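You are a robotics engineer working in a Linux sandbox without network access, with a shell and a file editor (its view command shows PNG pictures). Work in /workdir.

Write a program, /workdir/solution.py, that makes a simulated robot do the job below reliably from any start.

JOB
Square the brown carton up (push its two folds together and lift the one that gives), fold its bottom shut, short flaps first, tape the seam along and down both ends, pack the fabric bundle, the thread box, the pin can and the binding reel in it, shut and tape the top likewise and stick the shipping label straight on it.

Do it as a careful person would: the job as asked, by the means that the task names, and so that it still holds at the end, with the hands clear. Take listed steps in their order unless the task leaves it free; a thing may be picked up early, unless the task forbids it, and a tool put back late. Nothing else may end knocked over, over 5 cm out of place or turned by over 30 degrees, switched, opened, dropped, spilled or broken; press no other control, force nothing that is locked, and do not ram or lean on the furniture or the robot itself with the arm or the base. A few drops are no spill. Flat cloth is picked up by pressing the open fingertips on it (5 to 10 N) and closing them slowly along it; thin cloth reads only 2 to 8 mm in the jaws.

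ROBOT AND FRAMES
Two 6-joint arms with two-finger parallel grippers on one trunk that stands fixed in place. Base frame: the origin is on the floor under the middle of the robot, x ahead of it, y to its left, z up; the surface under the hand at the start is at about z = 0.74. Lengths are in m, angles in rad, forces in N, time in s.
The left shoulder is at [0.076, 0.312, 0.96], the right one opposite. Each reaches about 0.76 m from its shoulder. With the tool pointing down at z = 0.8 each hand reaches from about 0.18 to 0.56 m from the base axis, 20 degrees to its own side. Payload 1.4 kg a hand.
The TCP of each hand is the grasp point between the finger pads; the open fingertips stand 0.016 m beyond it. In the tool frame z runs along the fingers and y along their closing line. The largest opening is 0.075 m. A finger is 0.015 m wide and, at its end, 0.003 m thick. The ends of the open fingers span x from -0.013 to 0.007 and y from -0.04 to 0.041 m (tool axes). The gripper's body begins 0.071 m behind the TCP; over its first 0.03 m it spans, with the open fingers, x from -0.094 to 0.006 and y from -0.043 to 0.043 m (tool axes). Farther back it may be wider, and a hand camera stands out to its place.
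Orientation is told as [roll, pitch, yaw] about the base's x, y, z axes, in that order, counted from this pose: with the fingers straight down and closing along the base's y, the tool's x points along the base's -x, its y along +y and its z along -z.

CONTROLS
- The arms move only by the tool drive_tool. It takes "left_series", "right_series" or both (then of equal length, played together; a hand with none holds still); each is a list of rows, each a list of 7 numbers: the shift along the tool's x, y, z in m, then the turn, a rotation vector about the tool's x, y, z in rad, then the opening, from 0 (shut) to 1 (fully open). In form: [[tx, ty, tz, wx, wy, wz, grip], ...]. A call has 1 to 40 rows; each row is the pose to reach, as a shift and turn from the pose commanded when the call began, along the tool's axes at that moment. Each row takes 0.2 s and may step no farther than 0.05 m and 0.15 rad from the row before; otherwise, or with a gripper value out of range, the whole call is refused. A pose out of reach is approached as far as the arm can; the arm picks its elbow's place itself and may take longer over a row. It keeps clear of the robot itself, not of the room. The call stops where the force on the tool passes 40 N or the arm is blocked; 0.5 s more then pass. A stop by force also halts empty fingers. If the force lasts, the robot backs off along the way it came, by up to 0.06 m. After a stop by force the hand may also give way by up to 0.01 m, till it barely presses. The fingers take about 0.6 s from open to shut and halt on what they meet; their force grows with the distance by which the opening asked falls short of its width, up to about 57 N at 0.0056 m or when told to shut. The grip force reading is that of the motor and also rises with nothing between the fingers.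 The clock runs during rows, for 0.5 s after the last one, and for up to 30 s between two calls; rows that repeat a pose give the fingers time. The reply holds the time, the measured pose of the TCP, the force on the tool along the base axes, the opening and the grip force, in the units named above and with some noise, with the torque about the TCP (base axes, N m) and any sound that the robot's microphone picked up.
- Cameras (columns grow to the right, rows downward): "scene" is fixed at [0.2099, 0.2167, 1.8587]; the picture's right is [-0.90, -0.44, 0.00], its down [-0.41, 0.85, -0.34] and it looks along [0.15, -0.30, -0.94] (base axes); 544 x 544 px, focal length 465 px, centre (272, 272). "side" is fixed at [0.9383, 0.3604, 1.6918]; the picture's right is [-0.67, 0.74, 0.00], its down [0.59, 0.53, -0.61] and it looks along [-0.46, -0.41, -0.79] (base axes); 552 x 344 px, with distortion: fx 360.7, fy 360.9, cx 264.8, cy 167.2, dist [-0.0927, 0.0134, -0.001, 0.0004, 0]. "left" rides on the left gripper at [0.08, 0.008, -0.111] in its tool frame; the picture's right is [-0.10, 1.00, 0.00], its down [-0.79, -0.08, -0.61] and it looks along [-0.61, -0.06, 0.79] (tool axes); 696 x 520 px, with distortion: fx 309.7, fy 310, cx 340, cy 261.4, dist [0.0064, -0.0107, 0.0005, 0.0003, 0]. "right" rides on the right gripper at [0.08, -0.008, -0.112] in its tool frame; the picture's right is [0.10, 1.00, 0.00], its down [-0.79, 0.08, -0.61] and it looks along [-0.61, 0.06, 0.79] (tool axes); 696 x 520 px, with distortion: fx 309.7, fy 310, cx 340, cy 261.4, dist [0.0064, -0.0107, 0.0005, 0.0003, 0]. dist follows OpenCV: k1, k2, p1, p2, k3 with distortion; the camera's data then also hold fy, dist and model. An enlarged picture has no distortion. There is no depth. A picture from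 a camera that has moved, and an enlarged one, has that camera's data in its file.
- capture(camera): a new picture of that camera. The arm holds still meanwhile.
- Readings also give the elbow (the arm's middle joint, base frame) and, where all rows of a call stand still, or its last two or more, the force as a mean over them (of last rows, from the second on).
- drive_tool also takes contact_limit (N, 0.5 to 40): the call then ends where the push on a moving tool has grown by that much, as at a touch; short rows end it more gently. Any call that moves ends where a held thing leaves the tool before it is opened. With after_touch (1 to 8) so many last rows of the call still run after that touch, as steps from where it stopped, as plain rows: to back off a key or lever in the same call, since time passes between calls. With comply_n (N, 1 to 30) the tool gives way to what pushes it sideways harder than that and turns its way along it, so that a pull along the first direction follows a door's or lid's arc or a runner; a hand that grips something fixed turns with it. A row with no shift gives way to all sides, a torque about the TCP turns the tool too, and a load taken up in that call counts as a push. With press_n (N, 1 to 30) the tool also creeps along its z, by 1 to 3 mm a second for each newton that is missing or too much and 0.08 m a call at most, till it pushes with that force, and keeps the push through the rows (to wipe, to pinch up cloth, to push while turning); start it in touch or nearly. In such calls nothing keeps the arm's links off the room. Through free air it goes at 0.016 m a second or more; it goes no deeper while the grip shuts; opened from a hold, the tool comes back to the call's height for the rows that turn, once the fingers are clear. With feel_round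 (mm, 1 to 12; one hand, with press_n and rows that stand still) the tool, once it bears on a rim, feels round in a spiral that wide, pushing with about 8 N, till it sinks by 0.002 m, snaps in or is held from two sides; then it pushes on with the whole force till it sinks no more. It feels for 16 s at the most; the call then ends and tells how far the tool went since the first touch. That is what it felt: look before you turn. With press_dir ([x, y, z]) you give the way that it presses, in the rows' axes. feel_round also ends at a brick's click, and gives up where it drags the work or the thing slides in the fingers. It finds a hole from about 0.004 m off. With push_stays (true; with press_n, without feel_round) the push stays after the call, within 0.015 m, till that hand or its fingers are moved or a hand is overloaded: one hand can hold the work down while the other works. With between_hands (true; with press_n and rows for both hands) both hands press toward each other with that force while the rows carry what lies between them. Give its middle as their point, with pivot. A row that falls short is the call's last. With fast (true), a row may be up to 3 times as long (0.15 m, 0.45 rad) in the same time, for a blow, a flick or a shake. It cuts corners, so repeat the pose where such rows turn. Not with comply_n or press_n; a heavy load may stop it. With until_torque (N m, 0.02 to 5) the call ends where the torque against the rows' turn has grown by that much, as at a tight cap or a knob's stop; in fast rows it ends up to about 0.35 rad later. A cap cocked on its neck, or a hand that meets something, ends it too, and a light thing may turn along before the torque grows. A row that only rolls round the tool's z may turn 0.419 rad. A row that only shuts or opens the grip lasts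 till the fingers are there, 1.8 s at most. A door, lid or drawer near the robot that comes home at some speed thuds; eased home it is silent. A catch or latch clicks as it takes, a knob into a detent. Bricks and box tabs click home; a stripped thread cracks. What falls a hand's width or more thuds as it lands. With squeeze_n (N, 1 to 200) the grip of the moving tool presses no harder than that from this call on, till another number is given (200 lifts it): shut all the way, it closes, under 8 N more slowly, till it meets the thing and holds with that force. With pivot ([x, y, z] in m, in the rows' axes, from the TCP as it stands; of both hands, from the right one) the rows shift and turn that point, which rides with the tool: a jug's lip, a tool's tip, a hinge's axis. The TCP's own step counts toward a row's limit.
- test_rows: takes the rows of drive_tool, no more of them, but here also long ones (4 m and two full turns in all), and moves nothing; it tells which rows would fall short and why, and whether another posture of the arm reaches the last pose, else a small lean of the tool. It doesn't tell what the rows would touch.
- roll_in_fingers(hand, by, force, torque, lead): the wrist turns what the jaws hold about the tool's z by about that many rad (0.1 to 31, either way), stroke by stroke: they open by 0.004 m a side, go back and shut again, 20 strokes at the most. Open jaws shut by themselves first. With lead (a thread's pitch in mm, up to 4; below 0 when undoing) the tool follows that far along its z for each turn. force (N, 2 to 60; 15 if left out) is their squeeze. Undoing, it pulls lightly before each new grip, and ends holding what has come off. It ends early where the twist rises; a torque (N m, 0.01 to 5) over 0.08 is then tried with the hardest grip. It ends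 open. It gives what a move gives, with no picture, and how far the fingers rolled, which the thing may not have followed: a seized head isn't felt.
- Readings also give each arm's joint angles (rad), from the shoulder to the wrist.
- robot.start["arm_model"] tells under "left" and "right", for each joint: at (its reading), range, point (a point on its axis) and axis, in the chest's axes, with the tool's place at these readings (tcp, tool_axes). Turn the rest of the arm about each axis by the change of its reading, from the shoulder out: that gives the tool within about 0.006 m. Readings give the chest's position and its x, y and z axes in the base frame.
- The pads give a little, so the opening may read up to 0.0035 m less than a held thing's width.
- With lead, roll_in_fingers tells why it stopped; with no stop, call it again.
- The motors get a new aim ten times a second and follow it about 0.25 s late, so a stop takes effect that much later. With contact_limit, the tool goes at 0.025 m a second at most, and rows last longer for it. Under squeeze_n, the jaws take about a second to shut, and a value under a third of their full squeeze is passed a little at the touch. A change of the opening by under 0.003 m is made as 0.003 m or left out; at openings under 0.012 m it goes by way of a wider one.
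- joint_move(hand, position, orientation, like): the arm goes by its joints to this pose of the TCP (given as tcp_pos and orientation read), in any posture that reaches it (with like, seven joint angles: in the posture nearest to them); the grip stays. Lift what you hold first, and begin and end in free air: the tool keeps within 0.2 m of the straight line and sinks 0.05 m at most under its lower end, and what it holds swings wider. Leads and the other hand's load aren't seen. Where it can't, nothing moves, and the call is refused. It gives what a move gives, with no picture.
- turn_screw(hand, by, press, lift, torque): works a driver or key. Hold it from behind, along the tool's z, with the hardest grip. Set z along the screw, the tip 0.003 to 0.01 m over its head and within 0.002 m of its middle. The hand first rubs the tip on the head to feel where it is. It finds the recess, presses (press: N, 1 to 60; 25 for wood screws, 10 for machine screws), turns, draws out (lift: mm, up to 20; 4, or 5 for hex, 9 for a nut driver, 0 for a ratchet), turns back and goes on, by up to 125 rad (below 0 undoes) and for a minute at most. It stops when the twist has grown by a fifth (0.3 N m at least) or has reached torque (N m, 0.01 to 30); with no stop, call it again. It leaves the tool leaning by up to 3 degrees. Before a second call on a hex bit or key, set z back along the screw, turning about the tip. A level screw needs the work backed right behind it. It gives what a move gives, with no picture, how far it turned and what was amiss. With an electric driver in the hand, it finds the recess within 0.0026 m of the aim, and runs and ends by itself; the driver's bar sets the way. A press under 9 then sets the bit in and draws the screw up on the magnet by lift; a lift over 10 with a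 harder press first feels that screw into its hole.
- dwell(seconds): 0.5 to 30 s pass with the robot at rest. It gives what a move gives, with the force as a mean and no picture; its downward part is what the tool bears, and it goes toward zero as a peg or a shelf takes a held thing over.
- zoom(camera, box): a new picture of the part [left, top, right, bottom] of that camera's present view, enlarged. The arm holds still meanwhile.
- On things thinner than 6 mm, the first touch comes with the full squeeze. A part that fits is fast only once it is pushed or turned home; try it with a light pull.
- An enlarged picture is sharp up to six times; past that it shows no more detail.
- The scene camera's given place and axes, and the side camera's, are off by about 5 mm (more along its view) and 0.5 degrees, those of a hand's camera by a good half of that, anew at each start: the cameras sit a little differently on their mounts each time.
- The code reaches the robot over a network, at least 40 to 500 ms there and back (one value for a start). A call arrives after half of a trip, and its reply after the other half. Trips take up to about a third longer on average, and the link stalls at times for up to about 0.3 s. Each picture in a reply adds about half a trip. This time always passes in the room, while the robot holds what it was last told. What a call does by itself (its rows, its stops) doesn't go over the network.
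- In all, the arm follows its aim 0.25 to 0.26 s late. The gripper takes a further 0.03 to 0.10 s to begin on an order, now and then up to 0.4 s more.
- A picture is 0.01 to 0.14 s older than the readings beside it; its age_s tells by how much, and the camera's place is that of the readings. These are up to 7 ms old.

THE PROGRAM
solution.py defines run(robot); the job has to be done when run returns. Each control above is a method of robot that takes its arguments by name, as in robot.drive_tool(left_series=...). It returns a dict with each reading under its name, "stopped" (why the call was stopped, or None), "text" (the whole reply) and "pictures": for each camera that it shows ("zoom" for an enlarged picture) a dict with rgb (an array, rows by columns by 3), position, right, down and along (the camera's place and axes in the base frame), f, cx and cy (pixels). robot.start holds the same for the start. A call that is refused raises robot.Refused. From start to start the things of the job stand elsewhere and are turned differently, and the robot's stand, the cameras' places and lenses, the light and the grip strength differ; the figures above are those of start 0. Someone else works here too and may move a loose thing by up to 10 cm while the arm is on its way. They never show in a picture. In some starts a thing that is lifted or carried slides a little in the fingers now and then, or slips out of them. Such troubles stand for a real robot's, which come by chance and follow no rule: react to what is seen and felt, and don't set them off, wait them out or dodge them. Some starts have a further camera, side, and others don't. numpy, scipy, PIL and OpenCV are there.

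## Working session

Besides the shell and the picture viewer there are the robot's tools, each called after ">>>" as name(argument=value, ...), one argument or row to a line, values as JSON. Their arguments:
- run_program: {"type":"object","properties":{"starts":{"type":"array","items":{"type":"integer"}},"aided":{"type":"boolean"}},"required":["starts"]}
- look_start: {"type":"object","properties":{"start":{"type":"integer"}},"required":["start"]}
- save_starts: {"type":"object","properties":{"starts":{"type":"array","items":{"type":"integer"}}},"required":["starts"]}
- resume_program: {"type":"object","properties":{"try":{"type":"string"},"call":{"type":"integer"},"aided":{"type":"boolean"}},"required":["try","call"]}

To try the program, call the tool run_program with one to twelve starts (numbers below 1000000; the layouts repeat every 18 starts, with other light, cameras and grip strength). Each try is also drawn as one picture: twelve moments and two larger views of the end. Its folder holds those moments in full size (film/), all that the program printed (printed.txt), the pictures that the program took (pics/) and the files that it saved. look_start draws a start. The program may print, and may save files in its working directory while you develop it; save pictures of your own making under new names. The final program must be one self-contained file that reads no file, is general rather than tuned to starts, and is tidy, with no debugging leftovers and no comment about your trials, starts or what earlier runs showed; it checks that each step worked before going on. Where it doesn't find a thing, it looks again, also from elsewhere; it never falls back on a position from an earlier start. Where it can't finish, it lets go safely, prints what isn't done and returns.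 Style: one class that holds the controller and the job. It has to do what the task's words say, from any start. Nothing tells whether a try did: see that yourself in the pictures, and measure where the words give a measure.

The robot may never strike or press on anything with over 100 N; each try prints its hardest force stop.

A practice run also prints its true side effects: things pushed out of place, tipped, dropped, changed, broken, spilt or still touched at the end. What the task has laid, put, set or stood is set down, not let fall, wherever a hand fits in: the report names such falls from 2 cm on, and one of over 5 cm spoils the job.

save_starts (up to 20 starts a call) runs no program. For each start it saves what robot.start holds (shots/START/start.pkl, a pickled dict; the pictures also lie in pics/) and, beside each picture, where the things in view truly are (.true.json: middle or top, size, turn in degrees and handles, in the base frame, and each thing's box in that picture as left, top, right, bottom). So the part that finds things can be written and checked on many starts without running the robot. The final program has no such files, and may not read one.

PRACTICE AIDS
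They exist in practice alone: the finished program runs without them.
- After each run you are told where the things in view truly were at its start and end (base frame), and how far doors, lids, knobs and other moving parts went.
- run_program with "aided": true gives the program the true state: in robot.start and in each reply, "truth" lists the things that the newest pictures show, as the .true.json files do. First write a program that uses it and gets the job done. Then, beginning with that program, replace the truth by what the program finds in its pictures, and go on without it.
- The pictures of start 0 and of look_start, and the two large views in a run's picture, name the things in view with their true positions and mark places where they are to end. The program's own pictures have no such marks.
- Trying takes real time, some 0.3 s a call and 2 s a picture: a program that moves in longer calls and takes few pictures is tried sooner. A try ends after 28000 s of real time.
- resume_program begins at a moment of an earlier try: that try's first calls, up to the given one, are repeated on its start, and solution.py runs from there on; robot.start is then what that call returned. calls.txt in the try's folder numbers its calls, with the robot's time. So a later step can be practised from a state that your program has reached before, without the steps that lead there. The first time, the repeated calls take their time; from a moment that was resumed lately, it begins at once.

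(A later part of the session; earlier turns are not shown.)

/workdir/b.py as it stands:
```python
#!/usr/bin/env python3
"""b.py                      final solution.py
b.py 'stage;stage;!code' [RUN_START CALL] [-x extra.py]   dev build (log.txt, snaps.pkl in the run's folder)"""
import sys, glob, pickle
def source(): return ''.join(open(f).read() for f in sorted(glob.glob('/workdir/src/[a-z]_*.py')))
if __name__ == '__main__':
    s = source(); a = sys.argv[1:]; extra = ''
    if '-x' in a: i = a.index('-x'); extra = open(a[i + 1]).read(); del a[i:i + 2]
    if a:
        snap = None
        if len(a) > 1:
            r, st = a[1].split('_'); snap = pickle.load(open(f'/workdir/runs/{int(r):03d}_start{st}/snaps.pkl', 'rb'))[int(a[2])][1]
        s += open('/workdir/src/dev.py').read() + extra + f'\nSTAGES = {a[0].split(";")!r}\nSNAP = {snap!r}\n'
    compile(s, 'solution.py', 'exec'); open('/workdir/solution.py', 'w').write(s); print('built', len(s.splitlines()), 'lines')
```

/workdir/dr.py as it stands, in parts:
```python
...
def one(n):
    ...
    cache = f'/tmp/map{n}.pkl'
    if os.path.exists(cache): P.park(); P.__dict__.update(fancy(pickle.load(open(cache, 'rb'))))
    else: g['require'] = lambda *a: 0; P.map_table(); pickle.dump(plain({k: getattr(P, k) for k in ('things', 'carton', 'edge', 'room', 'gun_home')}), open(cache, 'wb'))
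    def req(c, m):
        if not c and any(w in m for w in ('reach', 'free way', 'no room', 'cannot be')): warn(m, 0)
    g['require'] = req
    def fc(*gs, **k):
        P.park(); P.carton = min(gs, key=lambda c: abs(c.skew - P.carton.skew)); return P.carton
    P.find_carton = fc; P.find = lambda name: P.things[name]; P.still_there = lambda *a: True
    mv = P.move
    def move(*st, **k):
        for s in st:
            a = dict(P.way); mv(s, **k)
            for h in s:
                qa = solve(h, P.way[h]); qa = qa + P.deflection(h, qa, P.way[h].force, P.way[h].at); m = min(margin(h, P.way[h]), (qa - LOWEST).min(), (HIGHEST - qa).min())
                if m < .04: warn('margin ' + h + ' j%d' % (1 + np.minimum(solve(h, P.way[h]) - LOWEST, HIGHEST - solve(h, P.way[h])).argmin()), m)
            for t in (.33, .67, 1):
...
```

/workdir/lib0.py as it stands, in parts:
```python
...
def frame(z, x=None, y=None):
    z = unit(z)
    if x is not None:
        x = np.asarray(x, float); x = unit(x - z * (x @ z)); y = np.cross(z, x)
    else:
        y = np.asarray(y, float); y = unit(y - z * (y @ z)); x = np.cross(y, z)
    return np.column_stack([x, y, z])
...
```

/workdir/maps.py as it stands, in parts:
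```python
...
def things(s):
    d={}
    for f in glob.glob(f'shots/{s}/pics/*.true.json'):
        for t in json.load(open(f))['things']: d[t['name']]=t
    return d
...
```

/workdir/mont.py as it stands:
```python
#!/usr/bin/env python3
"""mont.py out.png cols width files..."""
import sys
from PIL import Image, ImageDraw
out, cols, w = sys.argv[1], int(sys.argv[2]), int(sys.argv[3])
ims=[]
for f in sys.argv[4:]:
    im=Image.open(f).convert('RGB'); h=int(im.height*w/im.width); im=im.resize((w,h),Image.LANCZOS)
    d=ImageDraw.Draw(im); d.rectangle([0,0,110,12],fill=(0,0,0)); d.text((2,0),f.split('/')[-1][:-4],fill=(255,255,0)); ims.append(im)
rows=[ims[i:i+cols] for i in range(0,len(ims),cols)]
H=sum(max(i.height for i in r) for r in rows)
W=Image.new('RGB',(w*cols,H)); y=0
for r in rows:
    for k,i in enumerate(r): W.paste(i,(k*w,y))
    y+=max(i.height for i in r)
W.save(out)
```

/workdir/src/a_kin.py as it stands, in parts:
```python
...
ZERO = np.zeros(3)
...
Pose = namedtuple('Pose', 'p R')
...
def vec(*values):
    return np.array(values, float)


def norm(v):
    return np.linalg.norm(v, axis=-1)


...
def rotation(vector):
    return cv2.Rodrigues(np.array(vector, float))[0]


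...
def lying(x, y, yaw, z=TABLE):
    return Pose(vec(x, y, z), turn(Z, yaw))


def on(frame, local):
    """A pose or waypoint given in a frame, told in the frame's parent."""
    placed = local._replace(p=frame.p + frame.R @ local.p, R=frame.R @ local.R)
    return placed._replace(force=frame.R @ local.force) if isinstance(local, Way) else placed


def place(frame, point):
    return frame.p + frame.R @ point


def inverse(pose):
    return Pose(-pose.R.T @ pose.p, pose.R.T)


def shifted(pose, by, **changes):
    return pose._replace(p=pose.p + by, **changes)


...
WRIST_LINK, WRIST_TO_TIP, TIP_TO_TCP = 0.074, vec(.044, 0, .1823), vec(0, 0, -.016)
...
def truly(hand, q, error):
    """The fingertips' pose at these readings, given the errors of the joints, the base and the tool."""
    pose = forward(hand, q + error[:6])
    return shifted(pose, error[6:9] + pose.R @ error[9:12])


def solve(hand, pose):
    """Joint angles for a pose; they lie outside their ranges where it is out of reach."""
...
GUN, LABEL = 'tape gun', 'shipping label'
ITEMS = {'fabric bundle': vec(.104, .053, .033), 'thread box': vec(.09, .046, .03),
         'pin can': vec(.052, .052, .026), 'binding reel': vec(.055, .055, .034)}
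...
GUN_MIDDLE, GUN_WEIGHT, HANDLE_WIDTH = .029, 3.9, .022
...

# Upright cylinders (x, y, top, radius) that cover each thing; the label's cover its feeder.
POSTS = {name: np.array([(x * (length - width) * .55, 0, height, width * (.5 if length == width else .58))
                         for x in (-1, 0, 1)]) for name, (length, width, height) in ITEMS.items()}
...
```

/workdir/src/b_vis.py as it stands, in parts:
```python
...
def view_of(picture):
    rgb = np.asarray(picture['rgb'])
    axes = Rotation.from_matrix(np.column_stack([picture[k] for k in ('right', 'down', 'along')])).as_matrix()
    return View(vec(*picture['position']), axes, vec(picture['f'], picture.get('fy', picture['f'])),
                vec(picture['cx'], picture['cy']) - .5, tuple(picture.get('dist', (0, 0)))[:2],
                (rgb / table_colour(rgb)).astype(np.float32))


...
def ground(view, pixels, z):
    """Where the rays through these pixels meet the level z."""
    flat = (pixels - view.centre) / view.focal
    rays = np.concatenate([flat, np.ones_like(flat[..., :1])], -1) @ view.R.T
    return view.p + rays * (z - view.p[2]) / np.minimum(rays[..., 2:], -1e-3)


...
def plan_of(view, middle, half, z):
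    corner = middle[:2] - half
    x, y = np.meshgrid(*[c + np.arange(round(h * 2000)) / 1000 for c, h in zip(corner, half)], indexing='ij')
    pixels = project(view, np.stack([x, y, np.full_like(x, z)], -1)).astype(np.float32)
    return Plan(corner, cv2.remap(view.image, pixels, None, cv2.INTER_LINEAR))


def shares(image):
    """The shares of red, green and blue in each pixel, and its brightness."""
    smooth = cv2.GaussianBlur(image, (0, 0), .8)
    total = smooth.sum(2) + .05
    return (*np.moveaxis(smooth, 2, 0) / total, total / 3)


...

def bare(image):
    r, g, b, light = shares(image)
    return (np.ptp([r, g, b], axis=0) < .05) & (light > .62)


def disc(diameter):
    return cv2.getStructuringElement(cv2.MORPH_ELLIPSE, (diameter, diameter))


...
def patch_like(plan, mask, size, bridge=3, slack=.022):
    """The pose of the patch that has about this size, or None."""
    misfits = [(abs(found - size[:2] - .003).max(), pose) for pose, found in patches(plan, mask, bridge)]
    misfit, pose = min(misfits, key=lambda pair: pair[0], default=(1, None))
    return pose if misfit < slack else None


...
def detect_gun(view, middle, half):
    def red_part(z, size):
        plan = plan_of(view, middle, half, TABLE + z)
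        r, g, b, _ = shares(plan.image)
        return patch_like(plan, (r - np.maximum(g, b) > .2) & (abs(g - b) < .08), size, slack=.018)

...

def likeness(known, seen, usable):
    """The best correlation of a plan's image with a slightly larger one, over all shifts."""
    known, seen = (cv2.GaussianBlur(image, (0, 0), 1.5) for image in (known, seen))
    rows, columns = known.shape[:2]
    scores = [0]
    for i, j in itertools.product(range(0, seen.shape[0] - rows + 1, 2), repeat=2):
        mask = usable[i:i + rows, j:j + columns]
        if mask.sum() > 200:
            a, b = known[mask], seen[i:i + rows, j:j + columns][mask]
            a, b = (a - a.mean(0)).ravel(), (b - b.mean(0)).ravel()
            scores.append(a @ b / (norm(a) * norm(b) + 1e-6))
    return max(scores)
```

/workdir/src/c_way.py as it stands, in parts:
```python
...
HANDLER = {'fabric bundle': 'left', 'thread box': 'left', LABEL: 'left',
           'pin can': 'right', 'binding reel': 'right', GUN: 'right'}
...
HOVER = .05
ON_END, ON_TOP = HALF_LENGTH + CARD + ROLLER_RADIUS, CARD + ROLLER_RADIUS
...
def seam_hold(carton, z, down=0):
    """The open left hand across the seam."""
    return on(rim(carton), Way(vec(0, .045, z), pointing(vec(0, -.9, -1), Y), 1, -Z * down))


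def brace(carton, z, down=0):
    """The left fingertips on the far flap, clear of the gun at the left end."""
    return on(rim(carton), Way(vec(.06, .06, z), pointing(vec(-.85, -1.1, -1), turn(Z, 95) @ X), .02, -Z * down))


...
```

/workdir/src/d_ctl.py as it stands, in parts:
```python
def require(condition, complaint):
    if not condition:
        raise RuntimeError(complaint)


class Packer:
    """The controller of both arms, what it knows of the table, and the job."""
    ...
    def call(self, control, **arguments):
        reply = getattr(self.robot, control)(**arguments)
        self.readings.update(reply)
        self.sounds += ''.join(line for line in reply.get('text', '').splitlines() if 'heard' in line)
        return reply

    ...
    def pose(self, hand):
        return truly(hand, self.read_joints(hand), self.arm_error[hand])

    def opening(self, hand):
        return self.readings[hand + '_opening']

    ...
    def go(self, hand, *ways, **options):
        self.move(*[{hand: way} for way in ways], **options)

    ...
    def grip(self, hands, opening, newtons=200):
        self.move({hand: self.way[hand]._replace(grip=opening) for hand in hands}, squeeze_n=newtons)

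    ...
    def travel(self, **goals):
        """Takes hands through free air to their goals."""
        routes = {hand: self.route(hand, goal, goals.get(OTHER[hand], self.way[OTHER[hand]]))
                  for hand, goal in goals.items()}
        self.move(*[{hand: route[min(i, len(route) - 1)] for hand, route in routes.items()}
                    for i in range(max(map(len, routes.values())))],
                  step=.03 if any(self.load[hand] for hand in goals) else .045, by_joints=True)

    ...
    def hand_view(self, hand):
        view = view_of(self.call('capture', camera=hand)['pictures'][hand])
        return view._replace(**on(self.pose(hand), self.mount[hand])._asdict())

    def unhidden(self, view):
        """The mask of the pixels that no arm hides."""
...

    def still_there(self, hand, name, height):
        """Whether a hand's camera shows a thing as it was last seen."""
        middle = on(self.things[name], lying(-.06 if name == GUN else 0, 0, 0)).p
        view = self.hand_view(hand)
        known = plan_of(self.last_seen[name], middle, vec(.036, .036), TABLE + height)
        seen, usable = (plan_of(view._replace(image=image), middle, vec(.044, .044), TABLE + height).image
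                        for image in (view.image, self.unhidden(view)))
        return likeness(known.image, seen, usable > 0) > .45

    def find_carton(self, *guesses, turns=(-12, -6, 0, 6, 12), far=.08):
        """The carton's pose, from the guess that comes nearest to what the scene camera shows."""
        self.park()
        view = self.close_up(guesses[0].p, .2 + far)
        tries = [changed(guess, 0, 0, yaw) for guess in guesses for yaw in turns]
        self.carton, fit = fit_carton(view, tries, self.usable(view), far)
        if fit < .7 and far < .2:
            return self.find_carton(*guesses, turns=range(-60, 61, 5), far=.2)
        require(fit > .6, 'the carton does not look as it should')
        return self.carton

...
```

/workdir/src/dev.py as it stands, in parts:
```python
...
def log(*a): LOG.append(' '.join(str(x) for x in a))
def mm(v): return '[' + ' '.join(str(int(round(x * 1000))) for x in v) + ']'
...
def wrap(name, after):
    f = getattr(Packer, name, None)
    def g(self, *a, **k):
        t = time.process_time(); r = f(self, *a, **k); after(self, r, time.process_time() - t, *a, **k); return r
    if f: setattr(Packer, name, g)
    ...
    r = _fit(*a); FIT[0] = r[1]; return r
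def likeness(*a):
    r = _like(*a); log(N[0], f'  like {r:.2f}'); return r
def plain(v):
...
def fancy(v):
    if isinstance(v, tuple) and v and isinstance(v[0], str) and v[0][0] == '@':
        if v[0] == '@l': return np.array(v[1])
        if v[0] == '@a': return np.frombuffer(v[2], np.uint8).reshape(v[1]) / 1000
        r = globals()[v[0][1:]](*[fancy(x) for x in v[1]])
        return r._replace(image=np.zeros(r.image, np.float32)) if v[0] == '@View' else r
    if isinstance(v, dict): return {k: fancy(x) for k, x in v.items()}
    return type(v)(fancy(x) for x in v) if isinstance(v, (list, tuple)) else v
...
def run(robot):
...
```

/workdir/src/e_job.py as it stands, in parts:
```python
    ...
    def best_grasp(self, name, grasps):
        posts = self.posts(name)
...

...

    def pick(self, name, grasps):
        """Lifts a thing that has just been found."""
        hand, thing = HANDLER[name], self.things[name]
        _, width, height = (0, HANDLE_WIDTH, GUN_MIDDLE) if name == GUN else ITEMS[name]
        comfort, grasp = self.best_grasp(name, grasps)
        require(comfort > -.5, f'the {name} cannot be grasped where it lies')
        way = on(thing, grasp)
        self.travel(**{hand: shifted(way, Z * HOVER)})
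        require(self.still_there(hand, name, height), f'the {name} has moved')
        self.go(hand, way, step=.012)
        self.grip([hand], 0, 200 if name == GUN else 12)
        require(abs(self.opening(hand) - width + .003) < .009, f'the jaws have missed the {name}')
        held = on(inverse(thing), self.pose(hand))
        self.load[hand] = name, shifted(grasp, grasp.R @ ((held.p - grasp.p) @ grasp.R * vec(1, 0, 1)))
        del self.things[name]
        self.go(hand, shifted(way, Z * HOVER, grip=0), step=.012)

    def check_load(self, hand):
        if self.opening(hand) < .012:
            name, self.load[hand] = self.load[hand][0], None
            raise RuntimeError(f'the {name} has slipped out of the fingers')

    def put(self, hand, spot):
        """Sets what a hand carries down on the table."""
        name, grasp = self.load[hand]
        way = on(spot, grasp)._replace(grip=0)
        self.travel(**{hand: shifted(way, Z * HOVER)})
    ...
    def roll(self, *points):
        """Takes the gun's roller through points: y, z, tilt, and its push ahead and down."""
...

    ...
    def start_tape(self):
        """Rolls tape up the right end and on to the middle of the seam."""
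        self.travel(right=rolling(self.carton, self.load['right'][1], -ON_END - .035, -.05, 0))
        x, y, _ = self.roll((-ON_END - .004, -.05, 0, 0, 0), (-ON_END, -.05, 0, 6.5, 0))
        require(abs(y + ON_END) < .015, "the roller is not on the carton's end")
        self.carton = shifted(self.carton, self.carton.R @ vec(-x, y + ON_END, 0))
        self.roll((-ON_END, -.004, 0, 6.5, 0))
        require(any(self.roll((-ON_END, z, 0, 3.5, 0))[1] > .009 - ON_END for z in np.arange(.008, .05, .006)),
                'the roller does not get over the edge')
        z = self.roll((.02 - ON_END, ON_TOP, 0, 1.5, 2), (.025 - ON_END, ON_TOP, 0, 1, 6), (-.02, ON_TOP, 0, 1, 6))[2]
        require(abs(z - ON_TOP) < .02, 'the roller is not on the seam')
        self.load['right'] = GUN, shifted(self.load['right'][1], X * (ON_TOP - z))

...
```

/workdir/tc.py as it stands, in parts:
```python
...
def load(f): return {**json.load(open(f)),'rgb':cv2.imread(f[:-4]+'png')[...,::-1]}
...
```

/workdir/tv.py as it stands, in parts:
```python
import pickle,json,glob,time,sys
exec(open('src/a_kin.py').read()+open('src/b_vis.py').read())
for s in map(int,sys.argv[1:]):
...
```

>>> resume_program(
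  try="063_start1",
  call=137,
  aided=true,
)

```text
start 1: the program ran to its end; ended at 385 s after 40 calls; force stops 0; side effects: wr carton back bottom is still touched; wr gun is still touched; picture: runs/064_start1/film.png
truly, at the start (base frame, m): brown carton middle [0.429, 0.179, 0.742], turned -57.0 degrees; fabric bundle middle [0.265, 0.421, 0.756], turned -73.0 degrees; brown carton inside top [0.397, 0.158, 0.821], turned -57.0 degrees; thread box middle [0.398, 0.448, 0.755], turned -110.0 degrees; pin can middle [0.427, -0.296, 0.753], turned -135.0 degrees; binding reel middle [0.397, -0.185, 0.757], turned 115.0 degrees; shipping label middle [0.538, 0.452, 0.815], turned -113.0 degrees; brown carton left wall middle [0.416, 0.199, 0.748], turned to 2.0 degrees (shut 90.0, open 0.0); brown carton left bottom flap middle [0.349, 0.156, 0.748], turned to 0.0 degrees (shut 90.0, open 0.0); brown carton front bottom flap middle [0.359, 0.134, 0.742], turned to 0.0 degrees (shut 90.0, open 0.0); brown carton back bottom flap middle [0.443, 0.003, 0.751], turned to 0.0 degrees (shut 90.0, open 0.0); brown carton left top flap middle [0.483, 0.242, 0.748], turned to 0.0 degrees (shut 90.0, open 0.0); brown carton right bottom flap middle [0.459, -0.015, 0.744], turned to -0.0 degrees (shut 90.0, open 0.0); brown carton front top flap middle [0.499, 0.224, 0.742], turned to 0.0 degrees (shut 90.0, open 0.0); brown carton back wall middle [0.513, 0.048, 0.751], turned to 178.0 degrees (shut 90.0, open 0.0); label feeder middle [0.561, 0.441, 0.777], turned -113.0 degrees
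truly, at the end (base frame, m): brown carton middle [0.427, -0.09, 0.862], turned -36.0 degrees; fabric bundle middle [0.265, 0.421, 0.756], turned -73.0 degrees; brown carton inside top [0.474, -0.025, 0.9], turned -36.0 degrees; thread box middle [0.398, 0.448, 0.755], turned -110.0 degrees; pin can middle [0.427, -0.296, 0.753], turned -135.0 degrees; binding reel middle [0.4, -0.382, 0.757], turned 115.0 degrees; shipping label middle [0.538, 0.452, 0.815], turned -113.0 degrees; red tape gun middle [0.391, 0.059, 1.017], turned -13.0 degrees; brown carton left bottom flap middle [0.424, 0.011, 0.902], turned to 90.0 degrees (shut 90.0, open 0.0); brown carton back bottom flap middle [0.501, 0.005, 0.906], turned to 90.3 degrees (shut 90.0, open 0.0); brown carton back wall middle [0.524, 0.037, 0.862], turned to 91.3 degrees (shut 90.0, open 0.0); brown carton left wall middle [0.392, 0.035, 0.862], turned to 88.7 degrees (shut 90.0, open 0.0); brown carton front bottom flap middle [0.45, -0.058, 0.906], turned to 90.2 degrees (shut 90.0, open 0.0); brown carton right bottom flap middle [0.527, -0.063, 0.902], turned to 90.0 degrees (shut 90.0, open 0.0); brown carton left top flap middle [0.392, 0.035, 0.783], turned to -1.2 degrees (shut 90.0, open 0.0); brown carton back top flap middle [0.524, 0.037, 0.779], turned to -0.3 degrees (shut 90.0, open 0.0)
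truly, parts that move: brown carton left wall turns from 90 (shut) to 0 (open) degrees: 2 at the start, 2 to 135 on the way, 88.7 at the end; brown carton left bottom flap turns from 90 (shut) to 0 (open) degrees: 0 at the start, -0.2 to 146 on the way, 90 at the end; brown carton front bottom flap turns from 90 (shut) to 0 (open) degrees: 0 at the start, -4.1 to 90.3 on the way, 90.2 at the end; brown carton back bottom flap turns from 90 (shut) to 0 (open) degrees: 0 at the start, -2.4 to 90.3 on the way, 90.3 at the end; brown carton left top flap turns from 90 (shut) to 0 (open) degrees: 0 at the start, -1.3 to 0 on the way, -1.2 at the end; brown carton right bottom flap turns from 90 (shut) to 0 (open) degrees: -0 at the start, -0.7 to 143.1 on the way, 90 at the end; brown carton front top flap turns from 90 (shut) to 0 (open) degrees: 0 at the start, -3.5 to 2.7 on the way, 1.1 at the end; brown carton back wall turns from 90 (shut) to 0 (open) degrees: 178 at the start, 45 to 178 on the way, 91.3 at the end
```

```bash
cd /workdir && cut -c1-190 runs/064_start1/log.txt | tail -n +5; ls runs/064_start1/pics | tail -4
```

```text
142 carry_by_flap  l[355 22 962] e[-3 -1 1] r1 o2.6 C[459 -28 863] y16 t90 s90 lb86 rb86 bb39 
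143 crease_long_flap  l[410 40 917] e[-1 0 4] r2 o2.6 C[468 -27 863] y16 t90 s90 lb89 rb89 fb82 bb38 bt5 
144 crease_long_flap  l[395 35 946] e[0 0 0] r0 o2.6 C[468 -26 862] y17 t90 s88 lb88 rb88 fb46 bb38 bt5 
145 carry_by_flap  l[376 -6 949] e[1 0 3] r1 o2.6 C[469 -25 862] y51 t90 s88 lb88 rb88 fb45 bb38 bt5 
146 grip  l[374 -7 948] e[-1 0 2] r1 o22.6 C[469 -25 862] y51 t90 s88 lb88 rb88 fb41 bb38 bt5 
147 release_long_flap  l[337 38 958] e[-1 0 0] r0 o22.6 C[469 -25 862] y51 t90 s88 lb88 rb88 fb41 bb38 
148 travel  l[173 543 991] e[-1 -2 1] r0 o22.6 C[469 -25 862] y51 t90 s88 lb88 rb88 fb41 bb38 
149   SEEN C[466 -20 862] y51.6 s90.0 up(40, 85, 40, 85) fit 0.87 true C[469 -25 862] y51 t90 s88 lb88 rb88 fb41 bb38 0s
== fetch(GUN) @149
150   SEEN tape gun [527 -378] y53 true [526 -397 769] y49.0 t0
151 travel  r[513 -428 806] e[0 -1 2] r0 o60.0 C[469 -25 862] y51 t90 s88 lb88 rb88 fb41 bb38 
152   like 0.67
153 pick  r[513 -426 755] e[0 1 1] r0 o60.0 C[469 -25 862] y51 t90 s88 lb88 rb88 fb41 bb38 
154 grip  r[514 -427 753] e[1 1 0] r0 o21.8 C[469 -25 862] y51 t90 s88 lb88 rb88 fb41 bb38 
155 pick  r[512 -425 800] e[-1 3 -3] r1 o21.8 C[469 -25 862] y51 t90 s88 lb88 rb88 fb41 bb38 
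== hold_seam @155
156 travel  l[430 8 978] e[-1 0 -2] r1 o74.6 C[469 -25 862] y51 t90 s88 lb88 rb88 fb41 bb38 
157 hold_seam  l[432 3 907] e[1 -5 -3] r1 o74.0 C[470 -25 862] y51 t90 s89 lb90 rb90 fb90 bb90 
== start_tape @157
158 travel  r[570 -124 930] e[-15 -10 75] r1 o21.8 C[469 -25 862] y51 t90 s89 lb90 rb90 fb90 bb90 
159 travel  r[577 -113 852] e[-8 1 -3] r2 o21.8 C[469 -25 862] y51 t90 s89 lb90 rb90 fb90 bb90 
160 roll  r[556 -94 851] e[-1 -2 -5] r1 o21.8 C[469 -25 862] y51 t90 s89 lb90 rb90 fb90 bb90 heard: rip  ROLLER [-2 -117 -55]
161 roll  r[556 -95 891] e[-3 -5 -10] r2 o21.8 C[469 -25 862] y51 t90 s89 lb90 rb90 fb90 bb90 heard: rip  ROLLER [-6 -117 -14]
162 roll  r[503 -59 910] e[-55 31 -4] r10 o21.8 C[469 -25 862] y51 t90 s89 lb90 rb90 fb90 bb90 heard: rip  ROLLER [-10 -54 4]
163 roll  r[464 -29 906] e[-19 1 -15] r4 o21.8 C[469 -25 862] y51 t90 s89 lb90 rb90 fb90 bb90 heard: rip, rip, rip  ROLLER [-11 -5 0]
== end_tape @163
164 end_tape  l[431 10 944] e[-1 0 -1] r0 o74.6 C[469 -25 862] y51 t90 s89 lb90 rb90 fb90 bb90 
165 end_tape  l[457 66 936] e[0 -1 1] r0 o0.5 C[469 -25 862] y51 t90 s89 lb90 rb90 fb90 bb90 
166 end_tape  l[455 67 908] e[-2 0 -1] r1 o0.0 C[468 -25 862] y51 t90 s89 lb90 rb90 fb90 bb90 heard: rip 
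167 roll  r[412 34 924] e[21 -8 4] r10 o21.8 C[468 -26 862] y51 t90 s89 lb90 rb90 fb90 bb90 heard: rip 
168 roll  r[393 44 924] e[2 2 3] r1 o21.8 C[468 -26 862] y51 t90 s89 lb90 rb90 fb90 bb90  ROLLER [2 97 19]
169 roll  r[369 56 895] e[-6 1 -13] r2 o21.8 C[468 -26 862] y51 t90 s89 lb90 rb90 fb90 bb90 heard: snap  ROLLER [-3 123 -10]
170 roll  r[374 45 883] e[-1 -10 -8] r2 o21.8 C[468 -26 862] y51 t90 s89 lb90 rb90 fb90 bb90 heard: rip  ROLLER [-8 112 -22]
171 roll  r[374 46 838] e[-1 -9 -7] r2 o21.8 C[468 -26 862] y51 t90 s89 lb90 rb90 fb90 bb90 heard: rip  ROLLER [-8 112 -67]
== !look(self,'side',(.42,0,.88),.2) @171
== roll((ON_END,-.06,38,-6,1)) @173
174 roll  r[379 50 849] e[3 -5 4] r2 o21.8 C[468 -26 862] y51 t90 s89 lb90 rb90 fb90 bb90  ROLLER [-1 111 -56]
== roll((ON_END+.003,-.06,28,-6,1)) @174
175 roll  r[386 60 864] e[13 4 18] r3 o21.8 C[468 -26 862] y51 t90 s89 lb90 rb90 fb90 bb90 heard: snap  ROLLER [11 112 -42]
== roll((ON_END+.007,-.06,15,-6,1)) @175
176 roll  r[391 70 874] e[21 11 28] r5 o21.8 C[468 -26 862] y51 t90 s89 lb90 rb90 fb90 bb90  ROLLER [21 114 -32]
== roll((ON_END+.007,-.06,15,-10,1)) @176
177 roll  r[395 62 872] e[25 3 27] r5 o21.8 C[476 -26 862] y54 t90 s89 lb90 rb90 fb90 bb90  ROLLER [18 106 -33]
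== end @177
209_side.json
209_side.png
210_zoom.json
210_zoom.png
```

View /workdir/runs/064_start1/pics/210_zoom.png

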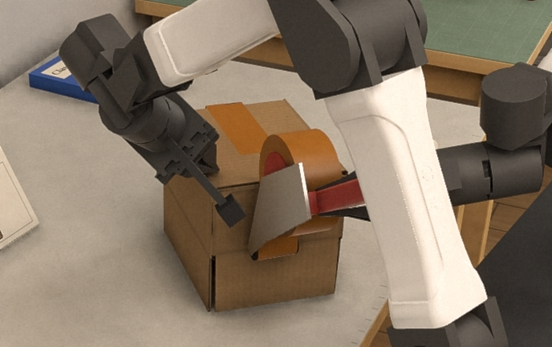

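```bash
cd /workdir && awk '/^def run/,0' runs/059_start5/solution.py | cut -c1-260 | head -30; awk '/^class Gun/,/^def /' runs/059_start5/solution.py | cut -c1-240 | head -30; cut -c1-150 runs/059_start5/printed.txt | tail -24
```

```text
def run(robot):
    c = Ctl(robot); resume(c,CMD,0); c.grip={'left':1,'right':0}; h='right'
    g=Gun(c,[.4855,.005,.906],-59); g.o=np.array([0,.006,0])
    c.jgo('left',([.3,.25,1.03],frame([1,0,-1],x=-X)),([.22,.55,1.03],frame([.3,.5,-1],x=-Y))); c.call('capture',camera='scene')
    g.go((-.005,.017,10,0,-6)); g.go((-.03,.017,25,0,-6)); g.go((-.06,.017,40,0,-6)); g.go((-.092,.017,55,0,-6))
    g.go((-.108,.016,55,0,-3)); g.go((-.12,.005,55,0,0)); g.go((-.121,-.04,55,0,0)); zoom_at(c,'side',g.C-g.s*.1,.1)
    for ga in (45,38,31,24): g.go((-.123,-.04,ga,0,0))
    zoom_at(c,'side',g.C-g.s*.1,.1)
    g.go((-.15,-.04,24,0,0)); g.go((-.17,.02,35,0,0)); zoom_at(c,'side',g.C-g.s*.1,.1)
    c.save()
class Gun:
    """roller servo; coordinates u (along s), m, z from the top's centre C"""
    def __init__(g, c, C, psi):
        g.c = c; g.C = np.asarray(C, float); g.psi = psi; g.s = yawR(psi) @ X; g.B = np.column_stack([g.s, np.cross(Z, g.s), Z]); g.o = np.zeros(3)
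    def pos(g): return g.B.T @ (roller(g.c) - g.C)
    def force(g):
        c = g.c; h = 'right'; q = c.q(h); e = (ik(h, *c.cmd[h])[0] - q) * KQ; J = jac(h, q); p, R = c.pose(h); G = R @ GG(GT, 1).T
        e = e - J[:3].T @ Z * GW - J[3:].T @ np.cross(G @ [.05 - GA, .01, 0], Z * GW)
        M = np.column_stack([J[:3].T @ f + J[3:].T @ np.cross(roller(c) - p, f) for f in (g.s, Z)]); w = 1 / (FR * KQ)
        return np.linalg.lstsq(M * w[:, None], e * w, rcond=None)[0]
    def wp(g, u, z, gam, fs=0, fz=0): return WG(g.C + g.B @ (np.array([u, 0, z]) + g.o), g.psi, gam, g.s * fs + Z * fz)
    def go(g, *wps, tag='', v=.006, **k):
        r = g.c.go('right', *[g.wp(*w) for w in wps], v=v, **k); t = g.c.truth['brown carton'] if hasattr(g.c, 'truth') else {}
        print(g.c.n, tag, 'want', tuple(round(float(a), 3) for a in wps[-1]), 'at', (g.pos() * 1000).round().astype(int), 'F', g.force().round(1), t.get('centre'), t.get('yaw'), t.get('tilt'))
def hand_spheres(op):
   NOTE 3 heard: rip 
3  want (-0.005, 0.017, 10.0, 0.0, -6.0) at [ 1  0 15] F [-0.2 -5.3] [0.417, -0.036, 0.862] -59.0 90
   NOTE 4 heard: rip 
4  want (-0.03, 0.017, 25.0, 0.0, -6.0) at [-23   2  15] F [-0.2 -5.7] [0.418, -0.036, 0.862] -59.0 90
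   NOTE 5 heard: rip 
5  want (-0.06, 0.017, 40.0, 0.0, -6.0) at [-51   0  16] F [-0.6 -5.4] [0.418, -0.036, 0.862] -59.0 90
   NOTE 6 heard: rip, rip 
6  want (-0.092, 0.017, 55.0, 0.0, -6.0) at [-84   2  16] F [-0.6 -5.1] [0.418, -0.036, 0.862] -59.0 90
   NOTE 7 heard: rip 
7  want (-0.108, 0.016, 55.0, 0.0, -3.0) at [-102    4   18] F [-0.2 -2.7] [0.418, -0.036, 0.862] -59.0 90
8  want (-0.12, 0.005, 55.0, 0.0, 0.0) at [-117    4    5] F [0.1 0.4] [0.419, -0.037, 0.862] -59.0 90
9  want (-0.121, -0.04, 55.0, 0.0, 0.0) at [-122    8  -32] F [0.1 0.5] [0.419, -0.037, 0.862] -59.0 90
12  want (-0.123, -0.04, 45.0, 0.0, 0.0) at [-128    9  -44] F [ 0.2 -0.5] [0.419, -0.037, 0.862] -59.0 90
13  want (-0.123, -0.04, 38.0, 0.0, 0.0) at [-128    7  -46] F [-0.  0.] [0.419, -0.037, 0.862] -59.0 90
14  want (-0.123, -0.04, 31.0, 0.0, 0.0) at [-128    7  -44] F [ 0.2 -0.5] [0.419, -0.037, 0.862] -59.0 90
15  want (-0.123, -0.04, 24.0, 0.0, 0.0) at [-124    7  -44] F [ 0.  -0.5] [0.419, -0.037, 0.862] -59.0 90
17  want (-0.15, -0.04, 24.0, 0.0, 0.0) at [-147    6  -38] F [ 0.1 -0.2] [0.419, -0.037, 0.862] -59.0 90
18  want (-0.17, 0.02, 35.0, 0.0, 0.0) at [-173    7   21] F [0.5 0.1] [0.419, -0.037, 0.862] -59.0 90
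```

```bash
cd /workdir && export OMP_NUM_THREADS=1 && cat > sn.py <<'E'
import b; exec(b.source()+open('src/dev.py').read())
def snapshot(run,n):
    r,st=run.split('_'); s=pickle.load(open(f'runs/{int(r):03d}_start{st}/snaps.pkl','rb'))[n][1]
    P=Packer.__new__(Packer); _,t,d=pickle.loads(zlib.decompress(base64.b64decode(s))); P.__dict__.update(fancy(d)); return P,t
E
cat > t.py <<'E'
exec(open('sn.py').read())
for n in (173,177):
    P,t=snapshot('64_1',n)
    g=on(P.pose('right'),inverse(P.load['right'][1]))
    print(n,'model centre',mm(place(g,vec(.03,.018,.029))),'R in carton',(P.carton.R.T@g.R).round(3).tolist(), mm(P.carton.p))
print({k:v for k,v in t.items() if 'gun' in k or 'tape' in k})
print(P.arm_error, P.scene_error)
E
python3 t.py; grep -h "SEEN tape" runs/062_start1/log.txt runs/061*/log.txt
```

```text
173 model centre [310 101 956] R in carton [[-0.029, 0.002, -1.0], [-0.82, -0.572, 0.023], [-0.571, 0.821, 0.019]] [467 -18 862]
177 model centre [392 51 1017] R in carton [[0.063, -0.043, -0.997], [-0.304, -0.953, 0.022], [-0.951, 0.301, -0.073]] [467 -18 862]
{'red tape gun': {'name': 'red tape gun', 'centre': [0.391, 0.059, 1.017], 'size': [0.307, 0.125, 0.058], 'yaw': -13.0, 'tilt': 98, 'foot_top_z': [0.85, 1.185], 'handles': [[0.349, 0.076, 1.101]]}}
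{'left': array([-0.009, -0.015,  0.04 ,  0.031,  0.004, -0.055,  0.008, -0.002,  0.004, -0.002,  0.   ,  0.001]), 'right': array([ 0.   ,  0.002,  0.007, -0.014, -0.003,  0.056, -0.006, -0.001,  0.001, -0.002,  0.   , -0.   ])} [-0.001  0.002  0.012 -0.012 -0.001 -0.006]
12   SEEN tape gun [643 -140] y11 None
53   SEEN tape gun [630 -123] y11 true [627 -135 769] y10.0 t0
67   SEEN tape gun [629 -123] y11 true [627 -135 769] y10.0 t0
7   SEEN tape gun None None
10   SEEN tape gun None None
12   SEEN tape gun None None
14   SEEN tape gun None None
16   SEEN tape gun None None
18   SEEN tape gun None None
20   SEEN tape gun None None
24   SEEN tape gun None true [540 -334 769] y2.0 t0
26   SEEN tape gun [549 -340] y4 true [540 -334 769] y2.0 t0
70   SEEN tape gun [550 -312] y5 true [540 -334 769] y2.0 t0
7   SEEN tape gun [504 -517] y3 true [508 -516 769] y3.0 t0
50   SEEN tape gun [504 -508] y3 true [508 -516 769] y3.0 t0
```

```bash
cd /workdir && ls runs/064_start1/pics | tr '\n' ' '; grep -h "SEEN [fptbs]" runs/062_start1/log.txt | cut -c1-90 | sed -n 7,20p; python3 mont.py v/m.png 2 600 $(ls runs/064_start1/pics/*right.png | tail -1) runs/064_start1/film/$(ls runs/064_start1/film | tail -1)
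```

```text
169_zoom.json 169_zoom.png 170_scene.json 170_scene.png 182_zoom.json 182_zoom.png 183_zoom.json 183_zoom.png 186_right.json 186_right.png 209_side.json 209_side.png 210_zoom.json 210_zoom.png 53   SEEN fabric bundle [258 420] y108 true [265 421 756] y-73.0 t0
53   SEEN thread box [389 450] y71 true [398 448 755] y-110.0 t0
53   SEEN pin can [430 -290] y90 true [427 -296 753] y-135.0 t0
53   SEEN binding reel [397 -181] y0 true [397 -185 757] y115.0 t0
53   SEEN tape gun [630 -123] y11 true [627 -135 769] y10.0 t0
53   SEEN shipping label [528 454] y-23 true [538 452 815] y-113.0 t0
55   SEEN binding reel [397 -181] y0 true [397 -185 757] y115.0 t0
67   SEEN tape gun [629 -123] y11 true [627 -135 769] y10.0 t0
```

View /workdir/v/m.png

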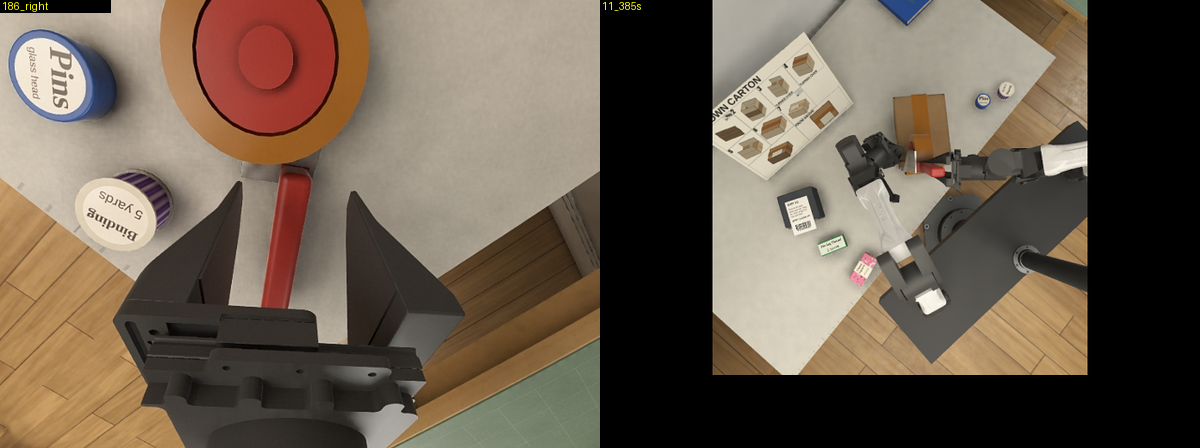

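```bash
cd /workdir && export OMP_NUM_THREADS=1 && python3 - <<'E'
s=open('src/b_vis.py').read()
a=s.index('def likeness')
s=s[:a]+'''def likeness(known, seen, usable):
    """The best correlation of a plan's image with a larger one, and the shift that gives it."""
    known, seen = (cv2.GaussianBlur(image, (0, 0), 1.5) for image in (known, seen))
    size, spare = len(known), len(seen) - len(known)
    scores = [(0, 0, 0)]
    for i, j in itertools.product(range(0, spare + 1, 2), repeat=2):
        mask = usable[i:i + size, j:j + size]
        if mask.mean() > .2:
            a, b = known[mask], seen[i:i + size, j:j + size][mask]
            a, b = (a - a.mean(0)).ravel(), (b - b.mean(0)).ravel()
            scores.append((a @ b / (norm(a) * norm(b) + 1e-6), i, j))
    score, i, j = max(scores)
    return score * (0 < i < spare and 0 < j < spare), vec(i - spare / 2, j - spare / 2, 0) / 1000


def hub_offset(view):
    """How far the gun's red hub is seen from its place, in a close view given in the gun's frame."""
    def errors(offset):
        return norm(ground(view, pixels, GUN_HUB[2] + offset[2]) - GUN_HUB - offset) - HUB_RADIUS

    mask = cv2.morphologyEx(redness(view.image).astype(np.uint8), cv2.MORPH_OPEN, disc(9))
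    outlines = cv2.findContours(mask, cv2.RETR_EXTERNAL, cv2.CHAIN_APPROX_NONE)[0]
    pixels = max(outlines, key=cv2.contourArea, default=np.zeros((0, 1, 2)))[:, 0]
    pixels = pixels[pixels[:, 1] > 5]
    if len(pixels) < 150:
        return None
    fit = least_squares(errors, ZERO, loss='soft_l1', f_scale=.0003, x_scale=.01)
    return fit.x if np.median(abs(fit.fun)) < .0005 else None
'''
s=s.replace('''        r, g, b, _ = shares(plan.image)
        return patch_like(plan, (r - np.maximum(g, b) > .2) & (abs(g - b) < .08), size, slack=.018)''','''        return patch_like(plan, redness(plan.image), size, slack=.018)''')
s=s.replace('''def bare(image):''','''def redness(image):
    r, g, b, _ = shares(image)
    return (r - np.maximum(g, b) > .2) & (abs(g - b) < .08)


def bare(image):''')
open('src/b_vis.py','w').write(s)
s=open('src/a_kin.py').read()
s=s.replace("\n# Upright cylinders (x, y, top, radius) that cover each","GUN_HUB, HUB_RADIUS = vec(.06, .029, .055), .0365\n\n# Upright cylinders (x, y, top, radius) that cover each").replace(".012\nGUN_HUB",".012\nGUN_HUB")
open('src/a_kin.py','w').write(s)
s=open('src/d_ctl.py').read()
a=s.index('    def still_there'); b=s.index('    def find_carton')
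s=s[:a]+'''    def look_closely(self, hand, name):
        """Corrects a thing's place by the hand's camera, which has to show it as it was last seen."""
        middle = place(self.things[name], GUN_HUB if name == GUN else Z * ITEMS[name][2])
        view = self.hand_view(hand)
        known = plan_of(self.last_seen[name], middle, vec(.042, .042), middle[2])
        seen, usable = (plan_of(view._replace(image=image), middle, vec(.066, .066), middle[2]).image
                        for image in (view.image, self.unhidden(view)))
        score, shift = likeness(known.image, seen, usable > 0)
        require(score > .5, f'the {name} has moved')
        self.things[name] = shifted(self.things[name], shift)

'''+s[b:]
open('src/d_ctl.py','w').write(s)
s=open('src/e_job.py').read()
a=s.index('    def pick('); b=s.index('    def check_load')
s=s[:a]+'''    def pick(self, name, grasps):
        """Lifts a thing that has just been found."""
        hand, width = HANDLER[name], HANDLE_WIDTH if name == GUN else ITEMS[name][1]
        comfort, grasp = self.best_grasp(name, grasps)
        require(comfort > -.5, f'the {name} cannot be grasped where it lies')
        self.travel(**{hand: shifted(on(self.things[name], grasp), Z * HOVER)})
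        self.look_closely(hand, name)
        way = on(self.things[name], grasp)
        self.go(hand, shifted(way, Z * HOVER * .8), way, step=.012)
        self.grip([hand], 0, 200 if name == GUN else 12)
        require(abs(self.opening(hand) - width + .003) < .009, f'the jaws have missed the {name}')
        held = on(inverse(self.things.pop(name)), self.pose(hand))
        self.load[hand] = name, shifted(grasp, grasp.R @ ((held.p - grasp.p) @ grasp.R * vec(1, 0, 1)))
        self.go(hand, shifted(way, Z * HOVER, grip=0), step=.012)

    def gauge_gun(self):
        """Corrects the grasp on the gun by how far it is seen to have slid and sagged in the jaws."""
        self.check_load('right')
        grasp = self.load['right'][1]
        offset = hub_offset(on(grasp, on(inverse(self.pose('right')), self.hand_view('right'))))
        require(offset is not None and norm(offset) < .03, 'the tape gun sits badly in the jaws')
        pivot = place(grasp, TIP_TO_TCP) - X * offset[0]
        R = rotation(Y * offset[2] / (GUN_HUB - pivot)[0])
        self.load['right'] = GUN, on(Pose(GUN_HUB - R @ (GUN_HUB + offset), R), grasp)

'''+s[b:]
s=s.replace('''        x, y, _ = self.roll((-ON_END - .004, -.05, 0, 0, 0), (-ON_END, -.05, 0, 6.5, 0))''','''        self.gauge_gun()
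        x, y, _ = self.roll((-ON_END - .03, -.05, 0, 0, 0), (-ON_END, -.05, 0, 0, 0), (-ON_END, -.05, 0, 6.5, 0))''')
open('src/e_job.py','w').write(s)
s=open('src/dev.py').read()
s=s.replace("f'  like {r:.2f}'); return r","f'  like {r[0]:.2f} {mm(r[1])}'); return r\n_hub = hub_offset\ndef hub_offset(v):\n    r = _hub(v); log(N[0], '  hub', r if r is None else (r * 1000).round(1)); return r")
open('src/dev.py','w').write(s)
s=open('dr.py').read()
s=s.replace("P.still_there = lambda *a: True","P.look_closely = P.gauge_gun = lambda *a: True")
open('dr.py','w').write(s)
E
cat > t.py <<'E'
exec(open('sn.py').read())
import json
from PIL import Image
P,t=snapshot('64_1',155)
f='runs/064_start1/pics/186_right'; d=json.load(open(f+'.json')); d['rgb']=np.array(Image.open(f+'.png').convert('RGB')); v=view_of(d)
# nominal camera -> calibrated
st=pickle.load(open('shots/1/start.pkl','rb')); Q=Packer(type('R',(),{'start':st})); read=on(Pose(v.p,v.R),inverse(Q.mount['right']))
v=v._replace(**on(truly('right',solve('right',read),P.arm_error['right']),P.mount['right'])._asdict())
gun=on(lying(.526,-.397,49),lying(-.03,-.018,0,0))
print(hub_offset(on(inverse(gun),v)))
E
python3 t.py; grep -n "GUN_HUB," -B2 -A2 src/a_kin.py
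```

```text
[ 0.005  0.006 -0.008]
248-GUN_MIDDLE, GUN_WEIGHT, HANDLE_WIDTH = .029, 3.9, .022
249-GUN_ROLL, GUN_ROLLER, ROLLER_RADIUS = vec(.06, .029, GUN_MIDDLE), vec(.167, -.03, GUN_MIDDLE), .012
250:GUN_HUB, HUB_RADIUS = vec(.06, .029, .055), .0365
251-
252-# Upright cylinders (x, y, top, radius) that cover each thing; the label's cover its feeder.
```

```bash
cd /workdir && sed -i 's/vec(.06, .029, .055), .0365/vec(.06, .029, .055), .035/' src/a_kin.py && cat > x.py <<'E'
def after_grip(self, r, dt, hands, o, *a):
    if o == 0 and GUN in self.things: hub_offset(on(inverse(self.things[GUN]), self.hand_view('right')))
wrap('grip', after_grip)
wrap('look_closely', lambda self, *a: hub_offset(on(inverse(self.things[GUN]), self.hand_view('right'))))
def gun_truth(self):
    self.call('capture', camera='scene'); self.call('capture', camera='right'); g = on(self.pose('right'), inverse(self.load['right'][1])); t = TRUTH['red tape gun']
    log('  gun model-true', mm(place(g, vec(.03, .018, .029)) - t['centre']), mm(place(g, vec(-.063, .001, .029)) - t['handles'][0]))
def rest(self):
    carton = self.carton
    self.go('left', seam_hold(carton, .006), seam_hold(carton, .04), step=.01)
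    self.go('left', brace(carton, .03), by_joints=True)
    self.go('left', brace(carton, .004), brace(carton, .004, 18), step=.008)
    for y, t in ((0, 8), (.02, 17), (.04, 25), (.06, 35), (.08, 45), (.097, 55)): self.roll((y, ON_TOP, t, 1, 6))
    self.call('capture', camera='left')
E
python3 b.py "fetch(GUN);gauge_gun;hold_seam;start_tape;gauge_gun;!gun_truth(self);!rest(self);!gun_truth(self)" 64_1 149 -x x.py
```

```text
built 1625 lines
```

>>> resume_program(
  try="064_start1",
  call=149,
  aided=true,
)

```text
start 1: the program ran to its end; ended at 376 s after 35 calls; force stops 0; side effects: wr carton back bottom is still touched; wr gun is still touched; picture: runs/065_start1/film.png
truly, at the start (base frame, m): brown carton middle [0.429, 0.179, 0.742], turned -57.0 degrees; fabric bundle middle [0.265, 0.421, 0.756], turned -73.0 degrees; brown carton inside top [0.397, 0.158, 0.821], turned -57.0 degrees; thread box middle [0.398, 0.448, 0.755], turned -110.0 degrees; pin can middle [0.427, -0.296, 0.753], turned -135.0 degrees; binding reel middle [0.397, -0.185, 0.757], turned 115.0 degrees; shipping label middle [0.538, 0.452, 0.815], turned -113.0 degrees; brown carton left wall middle [0.416, 0.199, 0.748], turned to 2.0 degrees (shut 90.0, open 0.0); brown carton left bottom flap middle [0.349, 0.156, 0.748], turned to 0.0 degrees (shut 90.0, open 0.0); brown carton front bottom flap middle [0.359, 0.134, 0.742], turned to 0.0 degrees (shut 90.0, open 0.0); brown carton back bottom flap middle [0.443, 0.003, 0.751], turned to 0.0 degrees (shut 90.0, open 0.0); brown carton left top flap middle [0.483, 0.242, 0.748], turned to 0.0 degrees (shut 90.0, open 0.0); brown carton right bottom flap middle [0.459, -0.015, 0.744],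 turned to -0.0 degrees (shut 90.0, open 0.0); brown carton front top flap middle [0.499, 0.224, 0.742], turned to 0.0 degrees (shut 90.0, open 0.0); brown carton back wall middle [0.513, 0.048, 0.751], turned to 178.0 degrees (shut 90.0, open 0.0); label feeder middle [0.561, 0.441, 0.777], turned -113.0 degrees
truly, at the end (base frame, m): brown carton middle [0.417, -0.087, 0.862], turned -39.0 degrees; fabric bundle middle [0.265, 0.421, 0.756], turned -73.0 degrees; brown carton inside top [0.467, -0.025, 0.9], turned -39.0 degrees; thread box middle [0.398, 0.448, 0.755], turned -110.0 degrees; pin can middle [0.427, -0.296, 0.753], turned -135.0 degrees; binding reel middle [0.4, -0.382, 0.757], turned 115.0 degrees; shipping label middle [0.538, 0.452, 0.815], turned -113.0 degrees; red tape gun middle [0.312, 0.103, 1.002], turned -42.0 degrees; brown carton left bottom flap middle [0.419, 0.014, 0.902], turned to 90.0 degrees (shut 90.0, open 0.0); brown carton back bottom flap middle [0.495, 0.004, 0.906], turned to 90.3 degrees (shut 90.0, open 0.0); brown carton back wall middle [0.52, 0.035, 0.862], turned to 91.4 degrees (shut 90.0, open 0.0); brown carton left wall middle [0.389, 0.04, 0.862], turned to 88.6 degrees (shut 90.0, open 0.0); brown carton front bottom flap middle [0.442, -0.056, 0.906], turned to 90.3 degrees (shut 90.0, open 0.0); brown carton right bottom flap middle [0.519, -0.065, 0.902], turned to 90.0 degrees (shut 90.0, open 0.0); brown carton left top flap middle [0.388, 0.04, 0.783], turned to -1.2 degrees (shut 90.0, open 0.0); brown carton back top flap middle [0.52, 0.035, 0.779], turned to 0.0 degrees (shut 90.0, open 0.0)
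truly, parts that move: brown carton left wall turns from 90 (shut) to 0 (open) degrees: 2 at the start, 2 to 89.9 on the way, 88.6 at the end; brown carton left bottom flap turns from 90 (shut) to 0 (open) degrees: 0 at the start, 0 to 90 on the way, 90 at the end; brown carton front bottom flap turns from 90 (shut) to 0 (open) degrees: 0 at the start, -0.9 to 90.3 on the way, 90.3 at the end; brown carton back bottom flap turns from 90 (shut) to 0 (open) degrees: 0 at the start, 0 to 90.3 on the way, 90.3 at the end; brown carton left top flap turns from 90 (shut) to 0 (open) degrees: 0 at the start, -1.2 to 0 on the way, -1.2 at the end; brown carton right bottom flap turns from 90 (shut) to 0 (open) degrees: -0 at the start, -0 to 90 on the way, 90 at the end; brown carton front top flap turns from 90 (shut) to 0 (open) degrees: 0 at the start, -0.9 to 1.6 on the way, 1.5 at the end; brown carton back wall turns from 90 (shut) to 0 (open) degrees: 178 at the start, 90.1 to 178 on the way, 91.4 at the end
```

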